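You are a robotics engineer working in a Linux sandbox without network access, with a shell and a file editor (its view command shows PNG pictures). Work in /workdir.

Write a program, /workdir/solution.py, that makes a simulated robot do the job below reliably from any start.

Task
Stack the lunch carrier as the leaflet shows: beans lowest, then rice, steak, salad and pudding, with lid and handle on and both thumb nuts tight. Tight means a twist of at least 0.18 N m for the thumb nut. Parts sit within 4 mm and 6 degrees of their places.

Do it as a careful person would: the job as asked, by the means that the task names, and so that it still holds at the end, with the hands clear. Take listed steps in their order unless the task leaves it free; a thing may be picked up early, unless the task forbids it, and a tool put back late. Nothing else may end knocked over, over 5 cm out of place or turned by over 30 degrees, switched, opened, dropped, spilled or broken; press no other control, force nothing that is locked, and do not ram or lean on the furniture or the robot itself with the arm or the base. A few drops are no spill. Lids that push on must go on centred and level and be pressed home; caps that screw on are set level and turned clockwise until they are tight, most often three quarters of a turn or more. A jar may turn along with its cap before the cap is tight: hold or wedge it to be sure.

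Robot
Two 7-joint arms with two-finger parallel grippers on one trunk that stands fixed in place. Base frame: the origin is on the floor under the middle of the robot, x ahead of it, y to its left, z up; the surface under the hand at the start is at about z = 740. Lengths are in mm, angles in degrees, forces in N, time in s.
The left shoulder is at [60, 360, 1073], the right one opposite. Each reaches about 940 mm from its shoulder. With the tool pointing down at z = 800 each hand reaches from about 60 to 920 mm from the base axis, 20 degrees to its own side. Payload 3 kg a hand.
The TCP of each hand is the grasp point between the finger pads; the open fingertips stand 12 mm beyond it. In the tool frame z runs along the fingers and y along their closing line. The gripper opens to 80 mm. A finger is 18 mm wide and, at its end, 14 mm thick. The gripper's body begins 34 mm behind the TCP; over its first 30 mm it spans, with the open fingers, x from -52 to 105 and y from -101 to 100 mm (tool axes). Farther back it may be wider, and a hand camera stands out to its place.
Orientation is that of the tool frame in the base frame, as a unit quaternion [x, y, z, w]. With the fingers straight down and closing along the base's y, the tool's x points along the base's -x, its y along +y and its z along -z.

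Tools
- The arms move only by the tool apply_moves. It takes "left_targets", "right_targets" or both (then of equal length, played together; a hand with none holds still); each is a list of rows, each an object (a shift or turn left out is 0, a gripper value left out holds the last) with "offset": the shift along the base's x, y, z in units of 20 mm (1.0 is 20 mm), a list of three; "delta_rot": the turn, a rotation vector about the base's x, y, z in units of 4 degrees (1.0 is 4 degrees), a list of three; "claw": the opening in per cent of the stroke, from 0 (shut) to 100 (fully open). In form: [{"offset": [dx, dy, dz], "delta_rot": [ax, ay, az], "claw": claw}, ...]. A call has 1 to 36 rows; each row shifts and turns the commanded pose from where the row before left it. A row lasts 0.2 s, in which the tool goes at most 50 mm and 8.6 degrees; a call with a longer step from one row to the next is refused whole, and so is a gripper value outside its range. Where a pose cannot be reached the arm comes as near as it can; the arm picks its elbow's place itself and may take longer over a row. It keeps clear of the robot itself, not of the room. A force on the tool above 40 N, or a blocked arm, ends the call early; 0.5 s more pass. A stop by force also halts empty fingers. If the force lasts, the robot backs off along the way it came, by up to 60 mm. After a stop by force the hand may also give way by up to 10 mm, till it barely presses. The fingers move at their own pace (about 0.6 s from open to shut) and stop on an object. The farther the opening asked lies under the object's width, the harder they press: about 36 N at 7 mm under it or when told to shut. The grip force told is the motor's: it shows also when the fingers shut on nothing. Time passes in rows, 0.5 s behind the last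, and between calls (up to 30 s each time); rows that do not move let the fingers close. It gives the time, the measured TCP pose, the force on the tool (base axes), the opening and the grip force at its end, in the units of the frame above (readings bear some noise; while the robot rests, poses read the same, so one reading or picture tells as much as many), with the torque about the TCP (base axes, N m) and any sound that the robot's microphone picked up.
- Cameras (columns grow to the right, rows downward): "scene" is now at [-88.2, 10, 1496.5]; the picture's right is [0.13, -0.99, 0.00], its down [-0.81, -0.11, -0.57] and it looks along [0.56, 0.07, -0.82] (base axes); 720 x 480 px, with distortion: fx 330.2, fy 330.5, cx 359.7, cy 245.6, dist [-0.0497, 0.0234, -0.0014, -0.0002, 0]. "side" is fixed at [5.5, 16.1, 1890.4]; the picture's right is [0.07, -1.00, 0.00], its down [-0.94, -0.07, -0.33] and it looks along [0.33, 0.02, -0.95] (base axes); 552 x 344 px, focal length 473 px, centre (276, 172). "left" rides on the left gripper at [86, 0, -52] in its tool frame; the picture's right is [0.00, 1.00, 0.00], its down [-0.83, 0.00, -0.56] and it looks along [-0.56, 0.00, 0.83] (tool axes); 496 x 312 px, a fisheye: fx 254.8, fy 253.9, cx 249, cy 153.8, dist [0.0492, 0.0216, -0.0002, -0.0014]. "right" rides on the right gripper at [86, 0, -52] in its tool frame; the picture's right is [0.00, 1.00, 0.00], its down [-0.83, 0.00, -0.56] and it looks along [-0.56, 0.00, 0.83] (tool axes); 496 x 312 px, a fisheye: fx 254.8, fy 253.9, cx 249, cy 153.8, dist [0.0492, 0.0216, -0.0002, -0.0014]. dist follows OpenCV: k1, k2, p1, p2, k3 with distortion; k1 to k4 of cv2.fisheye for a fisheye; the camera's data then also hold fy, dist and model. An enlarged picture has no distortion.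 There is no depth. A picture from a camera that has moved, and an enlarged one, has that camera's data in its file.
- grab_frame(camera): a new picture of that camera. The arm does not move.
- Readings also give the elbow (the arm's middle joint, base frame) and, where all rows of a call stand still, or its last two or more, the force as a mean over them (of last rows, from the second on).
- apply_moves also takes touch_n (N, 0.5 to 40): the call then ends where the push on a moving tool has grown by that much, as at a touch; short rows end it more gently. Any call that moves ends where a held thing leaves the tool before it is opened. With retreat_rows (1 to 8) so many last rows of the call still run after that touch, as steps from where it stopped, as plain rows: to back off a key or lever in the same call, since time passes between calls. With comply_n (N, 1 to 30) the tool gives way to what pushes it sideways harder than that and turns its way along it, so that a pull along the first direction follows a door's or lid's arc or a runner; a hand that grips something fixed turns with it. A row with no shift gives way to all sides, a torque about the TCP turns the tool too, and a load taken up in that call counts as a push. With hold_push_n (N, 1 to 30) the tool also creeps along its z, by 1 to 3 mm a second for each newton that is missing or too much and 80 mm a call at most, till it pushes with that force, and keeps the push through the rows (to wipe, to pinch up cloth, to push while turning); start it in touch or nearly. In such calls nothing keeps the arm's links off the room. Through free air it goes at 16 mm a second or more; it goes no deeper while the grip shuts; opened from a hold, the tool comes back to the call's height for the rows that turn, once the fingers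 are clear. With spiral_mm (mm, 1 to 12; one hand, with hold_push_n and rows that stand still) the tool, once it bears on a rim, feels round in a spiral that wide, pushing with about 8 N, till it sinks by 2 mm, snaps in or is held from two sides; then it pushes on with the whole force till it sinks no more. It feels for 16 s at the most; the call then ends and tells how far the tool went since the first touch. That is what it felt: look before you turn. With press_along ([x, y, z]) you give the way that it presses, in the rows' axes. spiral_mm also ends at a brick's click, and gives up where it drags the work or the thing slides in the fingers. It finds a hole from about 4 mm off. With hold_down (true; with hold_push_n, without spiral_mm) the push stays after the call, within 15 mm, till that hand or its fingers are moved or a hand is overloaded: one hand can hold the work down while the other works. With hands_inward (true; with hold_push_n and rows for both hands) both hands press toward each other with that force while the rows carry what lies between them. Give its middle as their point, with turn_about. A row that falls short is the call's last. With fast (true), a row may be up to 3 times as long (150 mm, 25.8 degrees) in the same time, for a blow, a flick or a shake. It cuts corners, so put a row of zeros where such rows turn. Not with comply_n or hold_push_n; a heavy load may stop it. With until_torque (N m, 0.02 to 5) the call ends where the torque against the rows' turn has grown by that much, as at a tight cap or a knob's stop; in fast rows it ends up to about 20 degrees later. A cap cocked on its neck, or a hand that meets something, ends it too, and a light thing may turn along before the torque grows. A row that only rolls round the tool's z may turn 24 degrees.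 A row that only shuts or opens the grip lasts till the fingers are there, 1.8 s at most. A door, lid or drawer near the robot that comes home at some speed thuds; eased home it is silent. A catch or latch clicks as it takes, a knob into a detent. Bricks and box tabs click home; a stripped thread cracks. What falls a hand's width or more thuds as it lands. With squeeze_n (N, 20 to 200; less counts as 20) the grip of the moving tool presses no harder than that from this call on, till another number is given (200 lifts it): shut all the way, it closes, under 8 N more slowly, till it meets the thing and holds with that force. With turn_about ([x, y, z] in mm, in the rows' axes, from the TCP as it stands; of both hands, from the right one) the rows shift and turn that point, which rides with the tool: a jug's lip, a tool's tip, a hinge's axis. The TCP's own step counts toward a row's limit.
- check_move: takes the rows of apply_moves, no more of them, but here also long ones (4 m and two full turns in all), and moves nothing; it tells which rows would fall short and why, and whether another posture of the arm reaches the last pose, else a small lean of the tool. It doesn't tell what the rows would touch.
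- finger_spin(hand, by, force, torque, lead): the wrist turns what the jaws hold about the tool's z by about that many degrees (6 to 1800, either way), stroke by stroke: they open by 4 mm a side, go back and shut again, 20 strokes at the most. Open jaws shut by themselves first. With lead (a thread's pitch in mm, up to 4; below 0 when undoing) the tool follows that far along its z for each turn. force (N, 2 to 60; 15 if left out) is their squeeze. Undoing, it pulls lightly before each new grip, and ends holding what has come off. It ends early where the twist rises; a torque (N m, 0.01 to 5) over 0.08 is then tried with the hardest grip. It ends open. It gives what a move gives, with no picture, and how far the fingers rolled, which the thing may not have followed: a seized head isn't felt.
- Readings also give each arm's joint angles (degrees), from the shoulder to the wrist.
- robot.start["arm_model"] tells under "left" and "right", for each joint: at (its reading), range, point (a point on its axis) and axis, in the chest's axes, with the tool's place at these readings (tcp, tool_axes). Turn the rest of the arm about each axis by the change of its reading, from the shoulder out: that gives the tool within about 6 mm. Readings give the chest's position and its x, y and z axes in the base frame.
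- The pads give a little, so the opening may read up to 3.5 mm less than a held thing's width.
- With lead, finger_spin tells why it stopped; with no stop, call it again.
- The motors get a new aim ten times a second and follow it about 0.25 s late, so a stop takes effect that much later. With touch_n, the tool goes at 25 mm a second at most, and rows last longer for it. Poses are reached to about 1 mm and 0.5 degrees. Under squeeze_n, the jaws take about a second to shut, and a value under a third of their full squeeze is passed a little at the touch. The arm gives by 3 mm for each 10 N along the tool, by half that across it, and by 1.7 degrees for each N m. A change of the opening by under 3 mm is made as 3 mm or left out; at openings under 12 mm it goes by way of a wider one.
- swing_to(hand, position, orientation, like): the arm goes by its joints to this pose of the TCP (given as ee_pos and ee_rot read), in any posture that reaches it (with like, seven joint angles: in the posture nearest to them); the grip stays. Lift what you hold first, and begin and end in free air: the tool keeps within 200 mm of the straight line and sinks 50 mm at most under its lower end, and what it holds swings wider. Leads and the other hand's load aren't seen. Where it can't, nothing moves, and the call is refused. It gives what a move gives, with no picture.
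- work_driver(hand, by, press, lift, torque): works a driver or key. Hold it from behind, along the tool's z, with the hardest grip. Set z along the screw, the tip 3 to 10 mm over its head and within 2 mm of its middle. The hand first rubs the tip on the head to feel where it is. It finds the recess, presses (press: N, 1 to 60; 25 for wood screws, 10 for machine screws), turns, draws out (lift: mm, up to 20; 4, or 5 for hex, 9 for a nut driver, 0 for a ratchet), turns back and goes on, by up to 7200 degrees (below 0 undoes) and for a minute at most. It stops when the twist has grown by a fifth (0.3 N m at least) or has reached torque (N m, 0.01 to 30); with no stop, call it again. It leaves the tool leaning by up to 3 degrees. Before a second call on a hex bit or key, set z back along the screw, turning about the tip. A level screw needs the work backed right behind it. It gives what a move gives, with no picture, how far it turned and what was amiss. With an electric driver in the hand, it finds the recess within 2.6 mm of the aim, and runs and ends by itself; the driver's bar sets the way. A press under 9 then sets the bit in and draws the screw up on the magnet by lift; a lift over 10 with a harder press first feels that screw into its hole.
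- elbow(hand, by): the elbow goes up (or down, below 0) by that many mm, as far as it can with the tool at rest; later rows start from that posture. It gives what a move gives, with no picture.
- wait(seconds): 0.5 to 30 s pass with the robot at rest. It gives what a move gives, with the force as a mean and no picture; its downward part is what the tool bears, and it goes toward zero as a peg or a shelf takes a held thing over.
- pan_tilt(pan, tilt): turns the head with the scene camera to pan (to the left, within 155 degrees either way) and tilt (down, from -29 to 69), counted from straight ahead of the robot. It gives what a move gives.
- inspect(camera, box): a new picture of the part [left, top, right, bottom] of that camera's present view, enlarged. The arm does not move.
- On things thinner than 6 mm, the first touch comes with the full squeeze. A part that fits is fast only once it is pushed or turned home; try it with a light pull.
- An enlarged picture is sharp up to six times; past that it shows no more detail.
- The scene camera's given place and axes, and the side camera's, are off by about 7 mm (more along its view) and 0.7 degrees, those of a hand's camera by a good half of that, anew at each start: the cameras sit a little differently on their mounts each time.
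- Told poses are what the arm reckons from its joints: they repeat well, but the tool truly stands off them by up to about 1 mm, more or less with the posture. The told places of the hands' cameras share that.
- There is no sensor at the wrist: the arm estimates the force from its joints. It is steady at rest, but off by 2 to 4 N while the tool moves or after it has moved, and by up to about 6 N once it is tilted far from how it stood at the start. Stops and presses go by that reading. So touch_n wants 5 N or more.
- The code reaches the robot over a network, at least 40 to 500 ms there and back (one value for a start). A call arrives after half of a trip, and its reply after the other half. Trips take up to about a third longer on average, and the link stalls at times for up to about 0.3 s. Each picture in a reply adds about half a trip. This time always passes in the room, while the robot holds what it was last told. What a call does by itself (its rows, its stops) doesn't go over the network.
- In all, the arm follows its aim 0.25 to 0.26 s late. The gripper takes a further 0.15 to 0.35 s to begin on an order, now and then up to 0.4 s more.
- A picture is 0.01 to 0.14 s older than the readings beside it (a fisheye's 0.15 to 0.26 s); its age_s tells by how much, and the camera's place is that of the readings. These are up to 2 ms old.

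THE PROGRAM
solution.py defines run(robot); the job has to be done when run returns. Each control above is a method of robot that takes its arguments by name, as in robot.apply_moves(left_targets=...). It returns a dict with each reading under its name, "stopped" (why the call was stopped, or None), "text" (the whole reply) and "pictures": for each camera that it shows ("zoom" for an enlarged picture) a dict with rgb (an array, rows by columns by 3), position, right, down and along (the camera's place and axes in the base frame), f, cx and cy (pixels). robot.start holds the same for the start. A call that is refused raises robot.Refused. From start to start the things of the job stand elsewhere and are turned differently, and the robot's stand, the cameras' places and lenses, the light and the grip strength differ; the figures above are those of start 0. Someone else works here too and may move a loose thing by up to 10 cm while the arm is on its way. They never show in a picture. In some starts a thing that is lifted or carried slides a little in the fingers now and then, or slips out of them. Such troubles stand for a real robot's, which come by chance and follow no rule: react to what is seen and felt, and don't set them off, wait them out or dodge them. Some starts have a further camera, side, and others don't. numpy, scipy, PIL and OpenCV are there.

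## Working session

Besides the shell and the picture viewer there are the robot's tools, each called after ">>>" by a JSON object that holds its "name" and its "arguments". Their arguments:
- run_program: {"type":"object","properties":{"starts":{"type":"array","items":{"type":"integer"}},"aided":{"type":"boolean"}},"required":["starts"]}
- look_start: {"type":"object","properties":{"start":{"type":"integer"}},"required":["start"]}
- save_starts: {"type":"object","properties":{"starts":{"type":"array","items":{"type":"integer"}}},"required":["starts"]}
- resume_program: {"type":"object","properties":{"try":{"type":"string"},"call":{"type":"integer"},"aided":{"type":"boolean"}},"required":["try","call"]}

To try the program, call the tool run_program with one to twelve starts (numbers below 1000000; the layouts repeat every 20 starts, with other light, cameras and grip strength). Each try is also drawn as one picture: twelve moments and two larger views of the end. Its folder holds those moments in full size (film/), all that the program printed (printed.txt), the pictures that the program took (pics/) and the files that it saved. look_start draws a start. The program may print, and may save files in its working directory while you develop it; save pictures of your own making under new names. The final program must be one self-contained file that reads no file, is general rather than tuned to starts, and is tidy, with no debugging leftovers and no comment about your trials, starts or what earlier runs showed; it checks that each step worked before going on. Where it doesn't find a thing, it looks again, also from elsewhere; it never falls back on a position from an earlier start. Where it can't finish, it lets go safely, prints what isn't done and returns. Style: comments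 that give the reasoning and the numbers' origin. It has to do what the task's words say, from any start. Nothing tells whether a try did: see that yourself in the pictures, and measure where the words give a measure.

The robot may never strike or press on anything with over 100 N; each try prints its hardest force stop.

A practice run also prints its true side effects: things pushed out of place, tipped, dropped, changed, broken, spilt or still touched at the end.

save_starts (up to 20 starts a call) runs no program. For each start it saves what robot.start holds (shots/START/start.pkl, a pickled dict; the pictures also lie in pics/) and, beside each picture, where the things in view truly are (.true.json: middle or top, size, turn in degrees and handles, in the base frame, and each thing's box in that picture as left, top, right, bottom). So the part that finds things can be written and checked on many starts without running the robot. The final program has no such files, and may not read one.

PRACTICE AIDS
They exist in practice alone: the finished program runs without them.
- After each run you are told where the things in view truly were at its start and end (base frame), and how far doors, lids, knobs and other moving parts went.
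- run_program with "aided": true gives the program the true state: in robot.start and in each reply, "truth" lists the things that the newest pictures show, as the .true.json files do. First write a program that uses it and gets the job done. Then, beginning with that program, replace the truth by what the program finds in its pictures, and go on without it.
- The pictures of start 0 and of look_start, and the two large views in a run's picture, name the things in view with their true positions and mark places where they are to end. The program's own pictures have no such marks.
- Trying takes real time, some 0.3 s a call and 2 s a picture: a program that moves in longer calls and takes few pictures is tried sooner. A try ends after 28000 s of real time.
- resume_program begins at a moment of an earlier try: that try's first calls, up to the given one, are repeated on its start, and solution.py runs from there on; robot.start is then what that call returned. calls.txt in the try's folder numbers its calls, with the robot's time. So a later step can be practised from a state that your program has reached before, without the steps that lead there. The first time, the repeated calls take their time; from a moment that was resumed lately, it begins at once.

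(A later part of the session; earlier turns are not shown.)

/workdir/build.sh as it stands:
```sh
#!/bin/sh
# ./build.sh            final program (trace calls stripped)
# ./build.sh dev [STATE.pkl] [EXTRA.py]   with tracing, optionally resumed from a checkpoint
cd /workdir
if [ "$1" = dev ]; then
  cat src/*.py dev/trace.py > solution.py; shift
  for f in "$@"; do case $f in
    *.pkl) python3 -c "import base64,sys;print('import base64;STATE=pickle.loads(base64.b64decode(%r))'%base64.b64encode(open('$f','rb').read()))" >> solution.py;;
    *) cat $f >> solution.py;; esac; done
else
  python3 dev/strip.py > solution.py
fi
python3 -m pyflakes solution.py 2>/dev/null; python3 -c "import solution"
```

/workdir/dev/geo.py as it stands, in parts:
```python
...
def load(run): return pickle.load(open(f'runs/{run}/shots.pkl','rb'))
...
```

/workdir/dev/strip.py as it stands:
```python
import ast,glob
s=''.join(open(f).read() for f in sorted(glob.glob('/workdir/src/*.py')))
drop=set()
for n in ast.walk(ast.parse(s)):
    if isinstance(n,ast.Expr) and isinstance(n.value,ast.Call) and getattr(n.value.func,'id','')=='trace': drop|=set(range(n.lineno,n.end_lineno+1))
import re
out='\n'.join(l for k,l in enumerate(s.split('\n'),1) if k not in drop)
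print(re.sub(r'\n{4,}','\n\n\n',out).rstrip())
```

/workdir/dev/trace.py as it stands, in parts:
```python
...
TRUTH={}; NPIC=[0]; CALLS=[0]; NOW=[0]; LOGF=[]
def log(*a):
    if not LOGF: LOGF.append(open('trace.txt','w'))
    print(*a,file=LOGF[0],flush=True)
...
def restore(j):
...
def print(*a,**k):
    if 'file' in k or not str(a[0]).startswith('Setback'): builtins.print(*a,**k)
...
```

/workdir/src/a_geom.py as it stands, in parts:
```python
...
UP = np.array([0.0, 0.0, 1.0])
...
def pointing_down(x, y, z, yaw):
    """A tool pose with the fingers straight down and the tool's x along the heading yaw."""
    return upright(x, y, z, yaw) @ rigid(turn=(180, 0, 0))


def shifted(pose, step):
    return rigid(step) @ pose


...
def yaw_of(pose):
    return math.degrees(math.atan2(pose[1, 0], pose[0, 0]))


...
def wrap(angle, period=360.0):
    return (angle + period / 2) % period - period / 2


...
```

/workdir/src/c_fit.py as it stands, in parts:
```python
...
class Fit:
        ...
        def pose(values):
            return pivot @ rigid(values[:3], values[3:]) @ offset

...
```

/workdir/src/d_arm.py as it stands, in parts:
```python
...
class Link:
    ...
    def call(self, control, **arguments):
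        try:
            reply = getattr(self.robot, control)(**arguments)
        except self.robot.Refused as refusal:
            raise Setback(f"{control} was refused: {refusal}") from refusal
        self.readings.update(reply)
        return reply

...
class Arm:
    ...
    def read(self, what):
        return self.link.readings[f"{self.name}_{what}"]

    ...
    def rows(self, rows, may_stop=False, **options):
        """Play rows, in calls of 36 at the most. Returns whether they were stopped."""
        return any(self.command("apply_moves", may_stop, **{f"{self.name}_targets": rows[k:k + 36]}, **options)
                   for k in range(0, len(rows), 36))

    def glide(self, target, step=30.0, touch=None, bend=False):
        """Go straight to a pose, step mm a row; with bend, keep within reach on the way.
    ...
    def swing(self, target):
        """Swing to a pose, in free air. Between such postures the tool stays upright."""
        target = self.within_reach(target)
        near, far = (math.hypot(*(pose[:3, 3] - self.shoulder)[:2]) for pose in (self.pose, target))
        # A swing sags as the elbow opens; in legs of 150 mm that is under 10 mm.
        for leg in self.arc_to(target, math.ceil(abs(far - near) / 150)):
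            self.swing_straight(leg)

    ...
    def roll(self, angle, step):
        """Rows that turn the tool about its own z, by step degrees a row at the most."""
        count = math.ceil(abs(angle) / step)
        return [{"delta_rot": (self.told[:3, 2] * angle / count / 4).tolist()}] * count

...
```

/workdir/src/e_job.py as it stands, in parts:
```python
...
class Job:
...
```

```bash
cd /workdir; d=$(ls -dt runs/*/ | head -1); echo $d; cat $d/trace.txt | cut -c1-200
```

```text
runs/018_start10/
start yaw 117.2 T [-0.09, -0.1, 0.19] F [2.2, -2.9, 0.0] w 25.1 g 16.7 [('carrier f', 174.0), ('thumb nut', 96.0)]
back yaw -122.8 T [0.08, -0.18, 0.08] F [-1.5, -1.1, -0.5] w 36.1 g 0.1 [('carrier f', 174.0), ('thumb nut', 96.0)]
shut yaw -123.2 T [0.07, -0.19, 0.13] F [0.8, -1.9, -0.9] w 26.4 g 44.8 [('carrier f', 174.0), ('thumb nut', 96.0)]
50 yaw -172.5 T [-0.01, -0.15, 0.33] F [2.5, -3.8, -0.2] w 26.4 g 44.8 [('carrier f', 174.0), ('thumb nut', 47.0)]
+54 yaw -176.8 T [0.17, -0.02, 0.21] F [0.5, -4.4, -0.9] w 26.4 g 45.0 [('carrier f', 174.0), ('thumb nut', 43.0)]
+58 yaw 179.3 T [0.09, 0.04, 0.26] F [0.0, -3.3, -1.4] w 26.4 g 45.1 [('carrier f', 174.0), ('thumb nut', 39.0)]
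+62 yaw 175.4 T [0.05, -0.21, 0.27] F [3.0, -2.5, -1.0] w 26.4 g 44.8 [('carrier f', 174.0), ('thumb nut', 35.0)]
+66 yaw 171.5 T [0.05, -0.07, 0.27] F [3.0, -2.8, -1.4] w 26.4 g 45.4 [('carrier f', 174.0), ('thumb nut', 31.0)]
+70 yaw 167.1 T [0.04, -0.2, 0.24] F [-0.2, -4.1, -0.2] w 26.4 g 45.5 [('carrier f', 174.0), ('thumb nut', 27.0)]
+74 yaw 163.6 T [0.15, -0.23, 0.2] F [-0.4, -3.9, -0.1] w 26.4 g 45.0 [('carrier f', 174.0), ('thumb nut', 23.0)]
+78 yaw 159.1 T [0.1, -0.16, 0.2] F [-0.2, -3.4, 0.5] w 26.4 g 45.2 [('carrier f', 174.0), ('thumb nut', 19.0)]
+82 yaw 155.3 T [0.1, -0.2, 0.27] F [-1.6, -3.6, -0.1] w 26.4 g 44.7 [('carrier f', 174.0), ('thumb nut', 15.0)]
+86 yaw 151.5 T [0.04, -0.09, 0.23] F [0.0, -4.6, 0.1] w 26.4 g 45.3 [('carrier f', 174.0), ('thumb nut', 11.0)]
+90 yaw 147.4 T [0.22, -0.09, 0.32] F [-0.1, -6.1, 0.5] w 26.4 g 44.9 [('carrier f', 174.0), ('thumb nut', 7.0)]
+94 yaw 143.2 T [0.09, -0.13, 0.35] F [0.1, -3.9, -0.4] w 26.4 g 44.8 [('carrier f', 174.0), ('thumb nut', 3.0)]
+98 yaw 139.5 T [0.0, -0.28, 0.26] F [-1.5, -3.7, 0.5] w 26.4 g 44.9 [('carrier f', 174.0), ('thumb nut', -1.0)]
+102 yaw 135.6 T [0.06, -0.24, 0.27] F [-0.6, -4.2, 0.6] w 26.4 g 44.9 [('carrier f', 174.0), ('thumb nut', -5.0)]
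+106 yaw 131.2 T [0.17, -0.42, 0.33] F [-0.9, -4.4, -0.2] w 26.4 g 45.0 [('carrier f', 174.0), ('thumb nut', -9.0)]
+110 yaw 127.5 T [0.15, -0.23, 0.32] F [-0.2, -4.5, 0.3] w 26.4 g 45.0 [('carrier f', 174.0), ('thumb nut', -13.0)]
+114 yaw 123.3 T [0.21, -0.36, 0.18] F [-0.7, -4.0, -0.6] w 26.4 g 44.7 [('carrier f', 174.0), ('thumb nut', -17.0)]
open yaw 122.8 T [0.02, -0.15, 0.0] F [-1.1, -0.5, -0.8] w 36.5 g 0.0 [('carrier f', 174.0), ('thumb nut', -17.0)]
```

```bash
cd /workdir && cat > dev/x_nut.py <<'E'
def _run(robot):
    j=Job(robot); restore(j); arm=j.arms[1]
    def rd(tag):
        j.link.call('grab_frame',camera='right')
        T=[(t['name'][8:11],t['yaw'],t['tilt'],t['foot_top_z']) for t in TRUTH['now'] if t['name'][:4]=='carr' and 'leaf' not in t['name'] or (t['name']=='thumb nut' and t['centre'][2]>900)]
        log(tag,f"yaw {yaw_of(arm.pose):.0f} z {arm.pose[2,3]:.1f} T {arm.read('wrist_torque')[2]} F {arm.read('force')}",T)
    rd('start')
    for s in range(7):
        arm.rows([{"claw":45}]+arm.roll(wrap(yaw_of(arm.pose)-237),23)+[{},{},{}]); rd('back')
        arm.rows([{"claw":0}],squeeze_n=200)
        for k in range(4):
            st=arm.rows(arm.roll(30,5)+[{},{},{}],True,until_torque=0.7); rd(f'{s} {k} {st}')
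            if st or abs(arm.read('wrist_torque')[2])>0.75: break
        else: continue
        break
    arm.rows([{"claw":45},{},{}]); rd('open')
E
./build.sh dev runs/017_start10/state287.pkl dev/x_nut.py
```

```text
(no output)
```

>>> {"name": "resume_program", "arguments": {"try": "runs/017_start10", "call": 397, "aided": true}}

```text
start 10: the program ran to its end; ended at 737 s after 80 calls; force stops 0; side effects: none; picture: runs/019_start10/film.png
truly, at the start (base frame, mm): carrier frame middle [497.0, -37.0, 862.0], turned 178.0 degrees; bean pan middle [614.0, 331.0, 761.0], turned -53.0 degrees; rice pan middle [702.0, -149.0, 761.0], turned -63.0 degrees; steak pan middle [427.0, 148.0, 761.0], turned -64.0 degrees; salad pan middle [443.0, 372.0, 761.0], turned -89.0 degrees; pudding pan middle [622.0, 140.0, 761.0], turned 5.0 degrees; carrier lid middle [510.0, -316.0, 752.0], turned 78.0 degrees; carrying handle middle [726.0, -434.0, 762.0], turned 153.0 degrees; thumb nut middle [596.0, -537.0, 747.0], turned 76.0 degrees; thumb nut middle [483.0, -166.0, 747.0], turned -26.0 degrees; carrier leaflet middle [894.0, 283.0, 873.0], turned -92.0 degrees
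truly, at the end (base frame, mm): carrier frame middle [488.0, 28.0, 862.0], turned 119.0 degrees; bean pan middle [489.0, 28.0, 768.0], turned -61.0 degrees; rice pan middle [488.0, 28.0, 806.0], turned -61.0 degrees; steak pan middle [489.0, 28.0, 844.0], turned -61.0 degrees; salad pan middle [488.0, 28.0, 882.0], turned 119.0 degrees; pudding pan middle [489.0, 28.0, 920.0], turned -60.0 degrees; carrier lid middle [488.0, 28.0, 950.0], turned 119.0 degrees; carrying handle middle [489.0, 28.0, 984.0], turned 119.0 degrees; thumb nut middle [596.0, -537.0, 747.0], turned 76.0 degrees; thumb nut middle [522.0, -33.0, 971.0], turned -78.0 degrees
```

```bash
cd /workdir; d=$(ls -dt runs/*/ | head -1); echo $d; cat $d/trace.txt | cut -c1-220
```

```text
runs/019_start10/
start yaw 117 z 979.1 T 0.19 F [2.2, -2.9, 0.0] [('fra', 174.0, 0, [740.0, 984.0]), ('lid', 174.0, 1, [934.0, 961.0]), (' ha', 174.0, 1, [958.0, 1005.0]), ('t', 96.0, 0, [964.0, 979.0])]
back yaw -123 z 978.9 T 0.04 F [-1.4, -0.8, -0.7] [('fra', 174.0, 0, [740.0, 984.0]), ('lid', 174.0, 1, [934.0, 961.0]), (' ha', 174.0, 1, [958.0, 1005.0]), ('t', 96.0, 0, [964.0, 978.0])]
0 0 False yaw -153 z 979.0 T 0.21 F [1.8, -2.9, -0.7] [('fra', 174.0, 0, [740.0, 984.0]), ('lid', 174.0, 1, [934.0, 962.0]), (' ha', 174.0, 1, [958.0, 1006.0]), ('t', 67.0, 0, [964.0, 978.0])]
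0 1 False yaw 177 z 978.9 T 0.19 F [-1.2, -3.2, -0.3] [('fra', 174.0, 0, [740.0, 984.0]), ('lid', 174.0, 2, [933.0, 963.0]), (' ha', 174.0, 2, [958.0, 1007.0]), ('t', 37.0, 0, [964.0, 978.0])]
0 2 False yaw 147 z 978.8 T 0.31 F [-0.7, -4.5, 0.2] [('fra', 174.0, 0, [740.0, 984.0]), ('lid', 174.0, 2, [933.0, 964.0]), (' ha', 174.0, 2, [958.0, 1008.0]), ('t', 7.0, 0, [964.0, 978.0])]
0 3 False yaw 117 z 978.8 T 0.35 F [-0.7, -5.0, 0.5] [('fra', 174.0, 0, [740.0, 984.0]), ('lid', 174.0, 2, [933.0, 964.0]), (' ha', 174.0, 2, [957.0, 1008.0]), ('t', -23.0, 0, [964.0, 978.0])]
back yaw -124 z 979.0 T 0.03 F [0.3, -1.0, -0.7] [('fra', 174.0, 0, [740.0, 984.0]), ('lid', 174.0, 2, [933.0, 964.0]), (' ha', 174.0, 2, [958.0, 1008.0]), ('t', -22.0, 0, [964.0, 978.0])]
1 0 False yaw -153 z 979.2 T 0.33 F [-5.4, -6.7, 1.0] [('fra', 159.0, 3, [738.0, 991.0]), ('lid', 159.0, 5, [931.0, 971.0]), (' ha', 159.0, 5, [957.0, 1014.0]), ('t', -39.0, 3, [963.0, 979.0])]
1 1 False yaw 177 z 979.6 T 0.38 F [-6.1, -4.1, 4.3] [('fra', 130.0, 9, [734.0, 1004.0]), ('lid', 129.0, 11, [926.0, 985.0]), (' ha', 129.0, 11, [956.0, 1022.0]), ('t', -68.0, 9, [962.0, 981.0])]
1 2 False yaw 147 z 979.3 T 0.46 F [-5.3, -4.1, 3.8] [('fra', 100.0, 17, [733.0, 1014.0]), ('lid', 99.0, 18, [919.0, 994.0]), (' ha', 99.0, 18, [954.0, 1024.0]), ('t', -97.0, 17, [961.0, 982.0])]
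1 3 False yaw 117 z 978.7 T 0.34 F [-3.5, -3.2, 0.7] [('fra', 72.0, 25, [737.0, 1012.0]), ('lid', 70.0, 25, [914.0, 995.0]), (' ha', 70.0, 25, [954.0, 1016.0]), ('t', -124.0, 25, [959.0, 985.0])]
back yaw -123 z 978.9 T 0.01 F [2.3, 1.6, -0.8] [('fra', 121.0, 0, [740.0, 984.0]), ('lid', 121.0, 4, [933.0, 967.0]), (' ha', 121.0, 4, [957.0, 1011.0]), ('t', -76.0, 0, [964.0, 978.0])]
2 0 False yaw -154 z 978.7 T 0.06 F [-1.0, -1.1, -1.7] [('fra', 121.0, 0, [740.0, 984.0]), ('lid', 121.0, 4, [933.0, 967.0]), (' ha', 121.0, 4, [957.0, 1011.0]), ('t', -76.0, 0, [964.0, 978.0])]
2 1 False yaw 176 z 978.1 T 0.14 F [-2.0, 0.2, -1.0] [('fra', 121.0, 0, [740.0, 984.0]), ('lid', 121.0, 4, [933.0, 967.0]), (' ha', 121.0, 4, [957.0, 1011.0]), ('t', -76.0, 0, [964.0, 978.0])]
2 2 False yaw 147 z 978.6 T -0.05 F [-1.0, -0.3, -0.5] [('fra', 121.0, 0, [740.0, 984.0]), ('lid', 121.0, 4, [933.0, 967.0]), (' ha', 121.0, 4, [957.0, 1011.0]), ('t', -76.0, 0, [964.0, 978.0])]
2 3 False yaw 116 z 978.4 T 0.06 F [-1.9, -1.3, -0.6] [('fra', 121.0, 0, [740.0, 984.0]), ('lid', 121.0, 4, [933.0, 967.0]), (' ha', 121.0, 4, [957.0, 1011.0]), ('t', -76.0, 0, [964.0, 978.0])]
back yaw -123 z 978.4 T 0.13 F [0.1, -2.2, -1.2] [('fra', 121.0, 0, [740.0, 984.0]), ('lid', 121.0, 4, [933.0, 967.0]), (' ha', 121.0, 4, [957.0, 1011.0]), ('t', -76.0, 0, [964.0, 978.0])]
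3 0 False yaw -153 z 978.5 T 0.06 F [-0.3, -0.8, -0.6] [('fra', 121.0, 0, [740.0, 984.0]), ('lid', 121.0, 4, [933.0, 967.0]), (' ha', 121.0, 4, [957.0, 1011.0]), ('t', -76.0, 0, [964.0, 978.0])]
3 1 False yaw 177 z 978.5 T 0.13 F [-0.7, -0.2, -0.9] [('fra', 121.0, 0, [740.0, 984.0]), ('lid', 121.0, 4, [933.0, 967.0]), (' ha', 121.0, 4, [957.0, 1011.0]), ('t', -76.0, 0, [964.0, 978.0])]
3 2 False yaw 147 z 978.8 T 0.13 F [-0.2, -1.4, -1.1] [('fra', 121.0, 0, [740.0, 984.0]), ('lid', 121.0, 4, [933.0, 967.0]), (' ha', 121.0, 4, [957.0, 1011.0]), ('t', -76.0, 0, [964.0, 978.0])]
3 3 False yaw 117 z 979.2 T -0.04 F [0.4, -0.3, 0.2] [('fra', 121.0, 0, [740.0, 984.0]), ('lid', 121.0, 4, [933.0, 967.0]), (' ha', 121.0, 4, [957.0, 1011.0]), ('t', -76.0, 0, [964.0, 978.0])]
back yaw -123 z 978.6 T -0.02 F [0.9, -2.4, -1.7] [('fra', 121.0, 0, [740.0, 984.0]), ('lid', 121.0, 4, [933.0, 967.0]), (' ha', 121.0, 4, [957.0, 1011.0]), ('t', -76.0, 0, [964.0, 978.0])]
4 0 False yaw -153 z 978.6 T 0.16 F [-1.1, -1.9, -1.3] [('fra', 121.0, 0, [740.0, 984.0]), ('lid', 121.0, 4, [933.0, 967.0]), (' ha', 121.0, 4, [957.0, 1011.0]), ('t', -76.0, 0, [964.0, 978.0])]
4 1 False yaw 177 z 978.6 T 0.12 F [-1.6, -1.0, -0.8] [('fra', 121.0, 0, [740.0, 984.0]), ('lid', 121.0, 4, [933.0, 967.0]), (' ha', 121.0, 4, [957.0, 1011.0]), ('t', -76.0, 0, [964.0, 978.0])]
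4 2 False yaw 147 z 978.5 T 0.03 F [-1.3, -0.5, -0.8] [('fra', 121.0, 0, [740.0, 984.0]), ('lid', 121.0, 4, [933.0, 967.0]), (' ha', 121.0, 4, [957.0, 1011.0]), ('t', -76.0, 0, [964.0, 978.0])]
4 3 False yaw 117 z 978.4 T 0.15 F [-1.1, 0.0, 0.1] [('fra', 121.0, 0, [740.0, 984.0]), ('lid', 121.0, 4, [933.0, 967.0]), (' ha', 121.0, 4, [957.0, 1011.0]), ('t', -76.0, 0, [964.0, 978.0])]
back yaw -123 z 978.7 T 0.09 F [-0.5, 1.5, -1.5] [('fra', 119.0, 0, [740.0, 984.0]), ('lid', 119.0, 4, [933.0, 967.0]), (' ha', 119.0, 4, [957.0, 1011.0]), ('t', -78.0, 0, [964.0, 978.0])]
5 0 False yaw -153 z 978.6 T 0.1 F [-0.6, -0.4, -0.7] [('fra', 119.0, 0, [740.0, 984.0]), ('lid', 119.0, 4, [933.0, 967.0]), (' ha', 119.0, 4, [957.0, 1011.0]), ('t', -78.0, 0, [964.0, 978.0])]
5 1 False yaw 177 z 978.7 T 0.01 F [0.0, -1.4, 0.1] [('fra', 119.0, 0, [740.0, 984.0]), ('lid', 119.0, 4, [933.0, 967.0]), (' ha', 119.0, 4, [957.0, 1011.0]), ('t', -78.0, 0, [964.0, 978.0])]
5 2 False yaw 147 z 978.7 T 0.09 F [-0.2, -0.7, -1.1] [('fra', 119.0, 0, [740.0, 984.0]), ('lid', 119.0, 4, [933.0, 967.0]), (' ha', 119.0, 4, [957.0, 1011.0]), ('t', -78.0, 0, [964.0, 978.0])]
5 3 False yaw 117 z 978.6 T 0.09 F [-0.7, -1.4, 0.3] [('fra', 119.0, 0, [740.0, 984.0]), ('lid', 119.0, 4, [933.0, 967.0]), (' ha', 119.0, 4, [957.0, 1011.0]), ('t', -78.0, 0, [964.0, 978.0])]
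back yaw -123 z 978.5 T 0.11 F [-0.9, -0.7, -0.8] [('fra', 119.0, 0, [740.0, 984.0]), ('lid', 119.0, 4, [933.0, 967.0]), (' ha', 119.0, 4, [957.0, 1011.0]), ('t', -78.0, 0, [964.0, 978.0])]
6 0 False yaw -153 z 978.4 T -0.05 F [-0.5, -1.6, -0.5] [('fra', 119.0, 0, [740.0, 984.0]), ('lid', 119.0, 4, [933.0, 967.0]), (' ha', 119.0, 4, [957.0, 1011.0]), ('t', -78.0, 0, [964.0, 978.0])]
6 1 False yaw 177 z 978.2 T 0.01 F [-0.4, -1.3, -0.5] [('fra', 119.0, 0, [740.0, 984.0]), ('lid', 119.0, 4, [933.0, 967.0]), (' ha', 119.0, 4, [957.0, 1011.0]), ('t', -78.0, 0, [964.0, 978.0])]
6 2 False yaw 147 z 978.6 T 0.12 F [-1.0, -1.3, -1.5] [('fra', 119.0, 0, [740.0, 984.0]), ('lid', 119.0, 4, [933.0, 967.0]), (' ha', 119.0, 4, [957.0, 1011.0]), ('t', -78.0, 0, [964.0, 978.0])]
6 3 False yaw 117 z 978.5 T -0.04 F [-1.6, -1.6, -1.3] [('fra', 119.0, 0, [740.0, 984.0]), ('lid', 119.0, 4, [933.0, 967.0]), (' ha', 119.0, 4, [957.0, 1011.0]), ('t', -78.0, 0, [964.0, 978.0])]
open yaw 117 z 978.5 T -0.04 F [-1.6, -1.6, -1.3] [('fra', 119.0, 0, [740.0, 984.0]), ('lid', 119.0, 4, [933.0, 967.0]), (' ha', 119.0, 4, [957.0, 1011.0]), ('t', -78.0, 0, [964.0, 978.0])]
```

```bash
cd /workdir && cat > dev/x_nut.py <<'E'
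def _run(robot):
    j=Job(robot); restore(j); arm=j.arms[1]
    def rd(tag):
        j.link.call('grab_frame',camera='right')
        T=[(t['name'][8:11],t['yaw'],t['tilt'],t['foot_top_z']) for t in TRUTH['now'] if t['name'][:4]=='carr' and 'leaf' not in t['name'] or (t['name']=='thumb nut' and t['centre'][2]>900)]
        log(tag,f"t {NOW[0]} yaw {yaw_of(arm.pose):.0f} z {arm.pose[2,3]:.1f} T {arm.read('wrist_torque')[2]} F {arm.read('force')}",T)
    def spin(**k):
        r=j.link.call('finger_spin',hand='right',**k); log(k,{a:b for a,b in r.items() if not a.startswith(('left','right','chest','truth','text','pict','head'))}); log([l for l in r['text'].split('\n') if not l.startswith(('left','right_','chest','head'))]); rd('spun')
    rd('start')
    arm.rows([{"claw":45}]+arm.roll(wrap(yaw_of(arm.pose)-174),23)+[{},{},{}]); rd('back')
    spin(by=-540,force=20,lead=-1)
    spin(by=1080,force=20,lead=1)
    spin(by=360,force=20,lead=1,torque=0.22)
    spin(by=180,force=20,lead=1,torque=0.22)
E
./build.sh dev runs/017_start10/state287.pkl dev/x_nut.py
```

```text
(no output)
```

>>> {"name": "resume_program", "arguments": {"try": "runs/017_start10", "call": 397, "aided": true}}

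```text
start 10: the program ran to its end; ended at 815 s after 11 calls; force stops 0; side effects: none; picture: runs/020_start10/film.png
truly, at the start (base frame, mm): carrier frame middle [497.0, -37.0, 862.0], turned 178.0 degrees; bean pan middle [614.0, 331.0, 761.0], turned -53.0 degrees; rice pan middle [702.0, -149.0, 761.0], turned -63.0 degrees; steak pan middle [427.0, 148.0, 761.0], turned -64.0 degrees; salad pan middle [443.0, 372.0, 761.0], turned -89.0 degrees; pudding pan middle [622.0, 140.0, 761.0], turned 5.0 degrees; carrier lid middle [510.0, -316.0, 752.0], turned 78.0 degrees; carrying handle middle [726.0, -434.0, 762.0], turned 153.0 degrees; thumb nut middle [596.0, -537.0, 747.0], turned 76.0 degrees; thumb nut middle [483.0, -166.0, 747.0], turned -26.0 degrees; carrier leaflet middle [894.0, 283.0, 873.0], turned -92.0 degrees
truly, at the end (base frame, mm): carrier frame middle [503.0, -45.0, 862.0], turned 176.0 degrees; bean pan middle [503.0, -45.0, 768.0], turned -4.0 degrees; rice pan middle [503.0, -46.0, 806.0], turned -4.0 degrees; steak pan middle [503.0, -45.0, 844.0], turned -4.0 degrees; salad pan middle [502.0, -46.0, 882.0], turned 176.0 degrees; pudding pan middle [503.0, -45.0, 920.0], turned -3.0 degrees; carrier lid middle [504.0, -46.0, 947.0], turned 176.0 degrees; carrying handle middle [504.0, -46.0, 981.0], turned 176.0 degrees; thumb nut middle [596.0, -537.0, 747.0], turned 76.0 degrees; thumb nut middle [573.0, -50.0, 972.0], turned -1.0 degrees
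```

```bash
cd /workdir; d=$(ls -dt runs/*/ | head -1); echo $d; cat $d/trace.txt | cut -c1-520
```

```text
runs/020_start10/
start t 0 yaw 117 z 979.1 T 0.19 F [2.2, -2.9, 0.0] [('fra', 174.0, 0, [740.0, 984.0]), ('lid', 174.0, 1, [934.0, 961.0]), (' ha', 174.0, 1, [958.0, 1005.0]), ('t', 96.0, 0, [964.0, 979.0])]
back t 633.5 yaw 173 z 978.8 T 0.06 F [-0.2, -0.7, -0.1] [('fra', 174.0, 0, [740.0, 984.0]), ('lid', 174.0, 1, [934.0, 961.0]), (' ha', 174.0, 1, [958.0, 1005.0]), ('t', 96.0, 0, [964.0, 978.0])]
   ! 291 t699.0 finger_spin the grip shut on nothing []
{'by': -540, 'force': 20, 'lead': -1} {'stopped': 'the grip shut on nothing', 't': 699.0, 'fingers rolled': -263.0, 'strokes': 5}
['t: 699.0', 'fingers rolled: -263.0', 'strokes: 5', 'stopped: the grip shut on nothing']
spun t 699.0 yaw 103 z 994.6 T 0.15 F [-1.0, -1.3, -1.5] [('fra', 177.0, 0, [740.0, 984.0]), ('lid', 177.0, 0, [935.0, 959.0]), (' ha', 177.0, 0, [959.0, 1003.0]), ('t', -1.0, 0, [965.0, 979.0])]
{'by': 1080, 'force': 20, 'lead': 1} {'stopped': None, 't': 760.2, 'fingers rolled': 1080.0, 'strokes': 7}
['t: 760.2', 'fingers rolled: 1080.0', 'strokes: 7']
spun t 760.2 yaw -78 z 993.5 T 0.09 F [-2.0, -1.2, -0.1] [('fra', 177.0, 0, [740.0, 984.0]), ('lid', 177.0, 0, [935.0, 959.0]), (' ha', 177.0, 0, [959.0, 1003.0]), ('t', 0.0, 0, [965.0, 979.0])]
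{'by': 360, 'force': 20, 'lead': 1, 'torque': 0.22} {'stopped': None, 't': 788.6, 'fingers rolled': 360.0, 'strokes': 4}
['t: 788.6', 'fingers rolled: 360.0', 'strokes: 4']
spun t 788.6 yaw -79 z 993.7 T 0.02 F [-1.8, 0.3, -0.6] [('fra', 177.0, 0, [740.0, 984.0]), ('lid', 177.0, 0, [935.0, 959.0]), (' ha', 177.0, 0, [959.0, 1003.0]), ('t', -1.0, 0, [965.0, 979.0])]
   ! 297 t814.7 finger_spin it turns too hard, or the strokes slip, at about 0.18 N m []
{'by': 180, 'force': 20, 'lead': 1, 'torque': 0.22} {'stopped': 'it turns too hard, or the strokes slip, at about 0.18 N m', 't': 814.7, 'fingers rolled': 67.0, 'strokes': 4}
['t: 814.7', 'fingers rolled: 67.0', 'strokes: 4', 'stopped: it turns too hard, or the strokes slip, at about 0.18 N m']
spun t 814.7 yaw -174 z 993.8 T 0.1 F [-1.1, -0.2, 0.3] [('fra', 176.0, 0, [740.0, 984.0]), ('lid', 176.0, 0, [935.0, 959.0]), (' ha', 176.0, 0, [959.0, 1003.0]), ('t', -1.0, 0, [965.0, 979.0])]
```

```bash
cd /workdir && cat > dev/x_nut.py <<'E'
def _run(robot):
    j=Job(robot); restore(j); arm=j.arms[1]
    def tr(n): return [t for t in TRUTH['now'] if t['name']==n]
    def rd(tag):
        j.link.call('grab_frame',camera='right')
        f=tr('carrier frame')[0]; h=tr('carrying handle')[0]
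        log(tag,f"yaw {yaw_of(arm.pose):.0f} T {arm.read('wrist_torque')[2]} F {arm.read('force')} frame {f['yaw']} {f['tilt']} handle {h['tilt']} {h['foot_top_z']}",[(wrap(t['yaw']-f['yaw']),t['foot_top_z'][0]) for t in tr('thumb nut')])
    def work(n):
      for s in range(n):
        arm.rows([{"claw":45}]+arm.roll(wrap(yaw_of(arm.pose)-237),23)+[{},{},{}]); rd('back')
        y0=tr('carrier frame')[0]['yaw']
        arm.rows([{"claw":0}],squeeze_n=200)
        for k in range(8):
            st=arm.rows(arm.roll(15,5)+[{},{}],True,until_torque=0.7); rd(f'{s} {k} {st}')
            if st or abs(wrap(tr('carrier frame')[0]['yaw']-y0))>4: break
        else: continue
        break
      arm.rows([{"claw":45},{},{}]); rd('open')
    rd('start'); work(4)
    arm.glide(shifted(arm.pose,50*UP)); arm.swing(pointing_down(*arm.pose[:3,3],180)); rd('up')
    j.link.call('grab_frame',camera='scene')
    t=max(tr('thumb nut'),key=lambda t:t['centre'][0]); p=pointing_down(t['centre'][0]+1,t['centre'][1]-.7,979,180)
    arm.swing(shifted(p,50*UP)); arm.glide(shifted(p,20*UP)); arm.glide(p,5); work(3)
E
./build.sh dev runs/017_start10/state404.pkl dev/x_nut.py
```

```text
(no output)
```

>>> {"name": "resume_program", "arguments": {"try": "runs/017_start10", "call": 498, "aided": true}}

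```text
start 10: the program ran to its end; ended at 899 s after 66 calls; force stops 0; side effects: none; picture: runs/021_start10/film.png
truly, at the start (base frame, mm): carrier frame middle [497.0, -37.0, 862.0], turned 178.0 degrees; bean pan middle [614.0, 331.0, 761.0], turned -53.0 degrees; rice pan middle [702.0, -149.0, 761.0], turned -63.0 degrees; steak pan middle [427.0, 148.0, 761.0], turned -64.0 degrees; salad pan middle [443.0, 372.0, 761.0], turned -89.0 degrees; pudding pan middle [622.0, 140.0, 761.0], turned 5.0 degrees; carrier lid middle [510.0, -316.0, 752.0], turned 78.0 degrees; carrying handle middle [726.0, -434.0, 762.0], turned 153.0 degrees; thumb nut middle [596.0, -537.0, 747.0], turned 76.0 degrees; thumb nut middle [483.0, -166.0, 747.0], turned -26.0 degrees; carrier leaflet middle [894.0, 283.0, 873.0], turned -92.0 degrees
truly, at the end (base frame, mm): carrier frame middle [510.0, -63.0, 862.0], turned 142.0 degrees; bean pan middle [511.0, -63.0, 768.0], turned -38.0 degrees; rice pan middle [510.0, -63.0, 806.0], turned -38.0 degrees; steak pan middle [511.0, -63.0, 844.0], turned -38.0 degrees; salad pan middle [511.0, -64.0, 882.0], turned 142.0 degrees; pudding pan middle [511.0, -63.0, 920.0], turned -37.0 degrees; carrier lid middle [511.0, -63.0, 947.0], turned 142.0 degrees; carrying handle middle [510.0, -62.0, 981.0], turned 142.0 degrees; thumb nut middle [455.0, -20.0, 972.0], turned 101.0 degrees; thumb nut middle [565.0, -106.0, 971.0], turned 10.0 degrees
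```

```bash
cd /workdir; d=$(ls -dt runs/*/ | head -1); echo $d; cat $d/trace.txt | cut -c1-520
```

```text
runs/021_start10/
start yaw 114 T -0.01 F [-2.4, -0.1, -0.5] frame 174.0 0 handle 0 [958.0, 1003.0] [(-172.0, 965.0), (-129.0, 964.0)]
back yaw -123 T 0.1 F [-1.2, -0.4, -0.2] frame 174.0 0 handle 0 [958.0, 1003.0] [(-172.0, 965.0), (-129.0, 964.0)]
0 0 False yaw -138 T 0.04 F [-0.5, -2.1, 0.4] frame 174.0 0 handle 0 [958.0, 1003.0] [(173.0, 965.0), (-129.0, 964.0)]
0 1 False yaw -153 T 0.04 F [-1.6, -0.4, -0.4] frame 174.0 0 handle 0 [958.0, 1003.0] [(158.0, 965.0), (-129.0, 964.0)]
0 2 False yaw -168 T 0.15 F [-1.3, -0.2, 1.3] frame 174.0 0 handle 0 [958.0, 1003.0] [(143.0, 965.0), (-129.0, 964.0)]
0 3 False yaw 177 T 0.03 F [-0.9, 0.3, 0.4] frame 174.0 0 handle 0 [958.0, 1003.0] [(128.0, 965.0), (-129.0, 964.0)]
0 4 False yaw 162 T 0.06 F [-1.3, -0.4, -1.4] frame 174.0 0 handle 0 [958.0, 1003.0] [(112.0, 965.0), (-129.0, 964.0)]
0 5 False yaw 147 T 0.16 F [-1.4, -0.4, -2.5] frame 174.0 0 handle 0 [958.0, 1003.0] [(97.0, 965.0), (-130.0, 964.0)]
0 6 False yaw 132 T 0.15 F [-1.2, -0.8, -3.3] frame 174.0 0 handle 0 [958.0, 1003.0] [(82.0, 965.0), (-130.0, 964.0)]
0 7 False yaw 117 T 0.16 F [-1.5, -0.5, -3.2] frame 174.0 0 handle 0 [958.0, 1003.0] [(67.0, 965.0), (-130.0, 964.0)]
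back yaw -123 T 0.04 F [-0.9, -0.6, -0.8] frame 174.0 0 handle 0 [958.0, 1003.0] [(67.0, 965.0), (-130.0, 964.0)]
1 0 False yaw -138 T 0.21 F [-1.4, 0.1, -0.6] frame 174.0 0 handle 0 [958.0, 1003.0] [(53.0, 965.0), (-130.0, 964.0)]
1 1 False yaw -153 T 0.23 F [-0.5, 1.2, 0.1] frame 174.0 0 handle 0 [958.0, 1003.0] [(38.0, 965.0), (-130.0, 964.0)]
1 2 False yaw -168 T 0.11 F [-0.7, -0.1, -1.0] frame 174.0 0 handle 0 [958.0, 1003.0] [(23.0, 965.0), (-130.0, 964.0)]
1 3 False yaw 177 T 0.05 F [-0.7, -0.4, 0.0] frame 174.0 0 handle 0 [958.0, 1003.0] [(9.0, 965.0), (-130.0, 964.0)]
1 4 False yaw 162 T 0.16 F [-1.5, -0.8, -0.5] frame 174.0 0 handle 0 [958.0, 1003.0] [(-6.0, 965.0), (-130.0, 964.0)]
1 5 False yaw 147 T 0.21 F [-0.3, -1.4, 0.3] frame 174.0 0 handle 0 [958.0, 1003.0] [(-21.0, 965.0), (-130.0, 964.0)]
1 6 False yaw 132 T 0.17 F [-1.0, -0.6, 0.4] frame 174.0 0 handle 0 [958.0, 1003.0] [(-28.0, 965.0), (-130.0, 964.0)]
1 7 False yaw 117 T 0.32 F [-1.5, -1.0, 0.3] frame 174.0 0 handle 0 [958.0, 1003.0] [(-35.0, 965.0), (-130.0, 964.0)]
back yaw -123 T 0.08 F [-0.5, -1.0, 0.3] frame 174.0 0 handle 0 [958.0, 1003.0] [(-35.0, 965.0), (-130.0, 964.0)]
2 0 False yaw -138 T 0.47 F [-4.5, 1.4, 0.5] frame 174.0 0 handle 0 [958.0, 1003.0] [(-44.0, 965.0), (-130.0, 964.0)]
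2 1 False yaw -154 T 0.1 F [-3.8, 1.2, 0.1] frame 174.0 0 handle 0 [958.0, 1003.0] [(-44.0, 965.0), (-130.0, 964.0)]
2 2 False yaw -168 T 0.52 F [3.2, 4.7, -0.3] frame 170.0 1 handle 0 [959.0, 1003.0] [(-44.0, 965.0), (-130.0, 965.0)]
2 3 False yaw 177 T 0.58 F [4.1, 3.0, -0.3] frame 155.0 3 handle 3 [958.0, 1009.0] [(-43.0, 964.0), (-129.0, 969.0)]
open yaw 178 T 0.12 F [-1.6, -0.4, -0.3] frame 158.0 0 handle 0 [958.0, 1003.0] [(-42.0, 965.0), (-130.0, 964.0)]
up yaw 180 T 0.14 F [-1.5, -0.2, 0.7] frame 158.0 0 handle 0 [958.0, 1003.0] [(-42.0, 965.0), (-130.0, 964.0)]
back yaw -123 T -0.31 F [2.8, 3.2, 3.0] frame 154.0 2 handle 2 [959.0, 1005.0] [(-41.0, 965.0), (-130.0, 966.0)]
0 0 False yaw -138 T 0.16 F [-0.3, -0.6, 0.2] frame 142.0 0 handle 0 [958.0, 1003.0] [(-41.0, 965.0), (-132.0, 964.0)]
open yaw -138 T 0.15 F [-0.3, -0.7, 0.1] frame 142.0 0 handle 0 [958.0, 1003.0] [(-41.0, 965.0), (-132.0, 964.0)]
```

```bash
cd /workdir && python3 - <<'E'
import pickle,glob,json,numpy as np
s=pickle.load(open('shots/0/start.pkl','rb'))
print(s['arm_model']['left']['range'],s['arm_model']['right']['range'])
P=[]
for k in range(20):
    T=json.load(open(sorted(glob.glob(f'shots/{k}/pics/*scene*.true.json'))[0])); T=T if isinstance(T,list) else T['things']
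    P+=[t['centre'][:2] for t in T if 'leaf' not in t['name']]
P=np.array(P); print(P.min(0),P.max(0))
E
cat dev/p1.py | head -50; cat dev/lay.py | head -30
```

```text
[[-164.0, 164.0], [-99.0, 99.0], [-164.0, 164.0], [6.0, 174.0], [-164.0, 164.0], [-33.0, 179.0], [-209.0, 119.0]] [[-164.0, 164.0], [-99.0, 99.0], [-164.0, 164.0], [6.0, 174.0], [-164.0, 164.0], [-33.0, 179.0], [-209.0, 119.0]]
[ 265. -543.] [786. 613.]
from p0 import *
for k in range(20):
    j=job_for(k)
    for part in list(j.loose):
        p=j.plan(part,j.stack.pose)
        if p.strain>1.1:
            stack=j.stack.pose
            others = j.obstacles(but=part); tall=[others[0],others[-1]]
            o=f"{k} {part.name} {p.strain:.2f} at {part.pose[:2,3].round()} yaw {yaw_of(part.pose):.0f} frame {stack[:2,3].round()} {yaw_of(stack):.0f}"
            for arm in j.arms:
                pk=[arm.strain(np.array(j.column(arm, part.pose @ g)), others, part.shape.opening).max() for g in part.shape.grips]
                pk0=[arm.strain(np.array(j.column(arm, part.pose @ g)), [], part.shape.opening).max() for g in part.shape.grips]
                th=[]
                for g in part.shape.grips:
                  for goal in j.goals(part,g,stack):
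                    way = [raised(goal, z) @ g for z in np.linspace(goal[2, 3], j.table + TIP + 20, 4)]
                    if isinstance(part.shape, Nut): way += [pointing_down(*goal[:2, 3], way[0][2, 3], yaw_of(way[0]) + a) for a in (-60, 60)]
                    th.append(arm.strain(np.array(way), tall).max())
                o+=f" | {arm.name[0]} d{np.linalg.norm(part.pose[:2,3]-arm.shoulder[:2]):.0f} pick {min(pk):.2f}({min(pk0):.2f}) thread {min(th):.2f}"
            print(o)
        j.loose.remove(part); j.working=p.arm
        if 'nut' in part.name and p.arm: j.free_rods.remove(round(p.goal[0,3]))
        j.stack.shape=Stack(j.stack.shape.layers+[(part.shape,p.goal[:3,3] if p.arm else part.seat*UP)])
import json,glob,numpy as np,cv2,math
def layout(k):
    out={}
    for f in sorted(glob.glob(f'/workdir/shots/{k}/pics/*.true.json')):
        for t in json.load(open(f))['things']:
            key=(t['name'],round(t['centre'][0]),round(t['centre'][1]))
            out[key]=t
    return list(out.values())
if __name__=='__main__':
    ims=[]
    for k in range(20):
        im=np.full((300,440,3),255,np.uint8); S=0.3
        P=lambda x,y:(int(220-y*S),int(300-x*S))
        for s in(1,-1):
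            cv2.circle(im,P(60,s*360),4,(0,0,0),-1); cv2.circle(im,P(60,s*360),int(790*S),(200,200,200),1); cv2.circle(im,P(60,s*360),int(290*S),(200,200,255),1)
        L=layout(k)
        for t in L:
            x,y,_=t['centre']; a=math.radians(t['yaw']); u=np.array([math.cos(a),math.sin(a)]); v=np.array([-u[1],u[0]])
            col={'bean':(0,0,200),'rice':(200,0,0),'stea':(0,200,220),'sala':(0,160,0),'pudd':(150,150,255)}.get(t['name'][:4],(60,60,60))
            if 'leaflet' in t['name'] or 'handle' in t['name']:
                c=[np.array([x,y])+u*i*t['size'][0]/2+v*j*t['size'][1]/2 for i,j in((1,1),(1,-1),(-1,-1),(-1,1))]
                cv2.polylines(im,[np.array([P(*p) for p in c])],True,col,1)
            elif 'nut' in t['name']: cv2.circle(im,P(x,y),4,(0,140,255),-1)
            else:
                cv2.circle(im,P(x,y),int(56*S),col,-1 if 'frame' in t['name'] else 2)
                for s in(1,-1): cv2.circle(im,P(*(np.array([x,y])+s*70*u)),3,col,-1)
        cv2.putText(im,f'{k} n={len(L)}',(5,15),0,.5,(0,0,0)); cv2.rectangle(im,(0,0),(439,299),(0,0,0)); ims.append(im)
    cv2.imwrite('/workdir/pics/lay.png',np.vstack([np.hstack(ims[i:i+4]) for i in range(0,20,4)]))
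```

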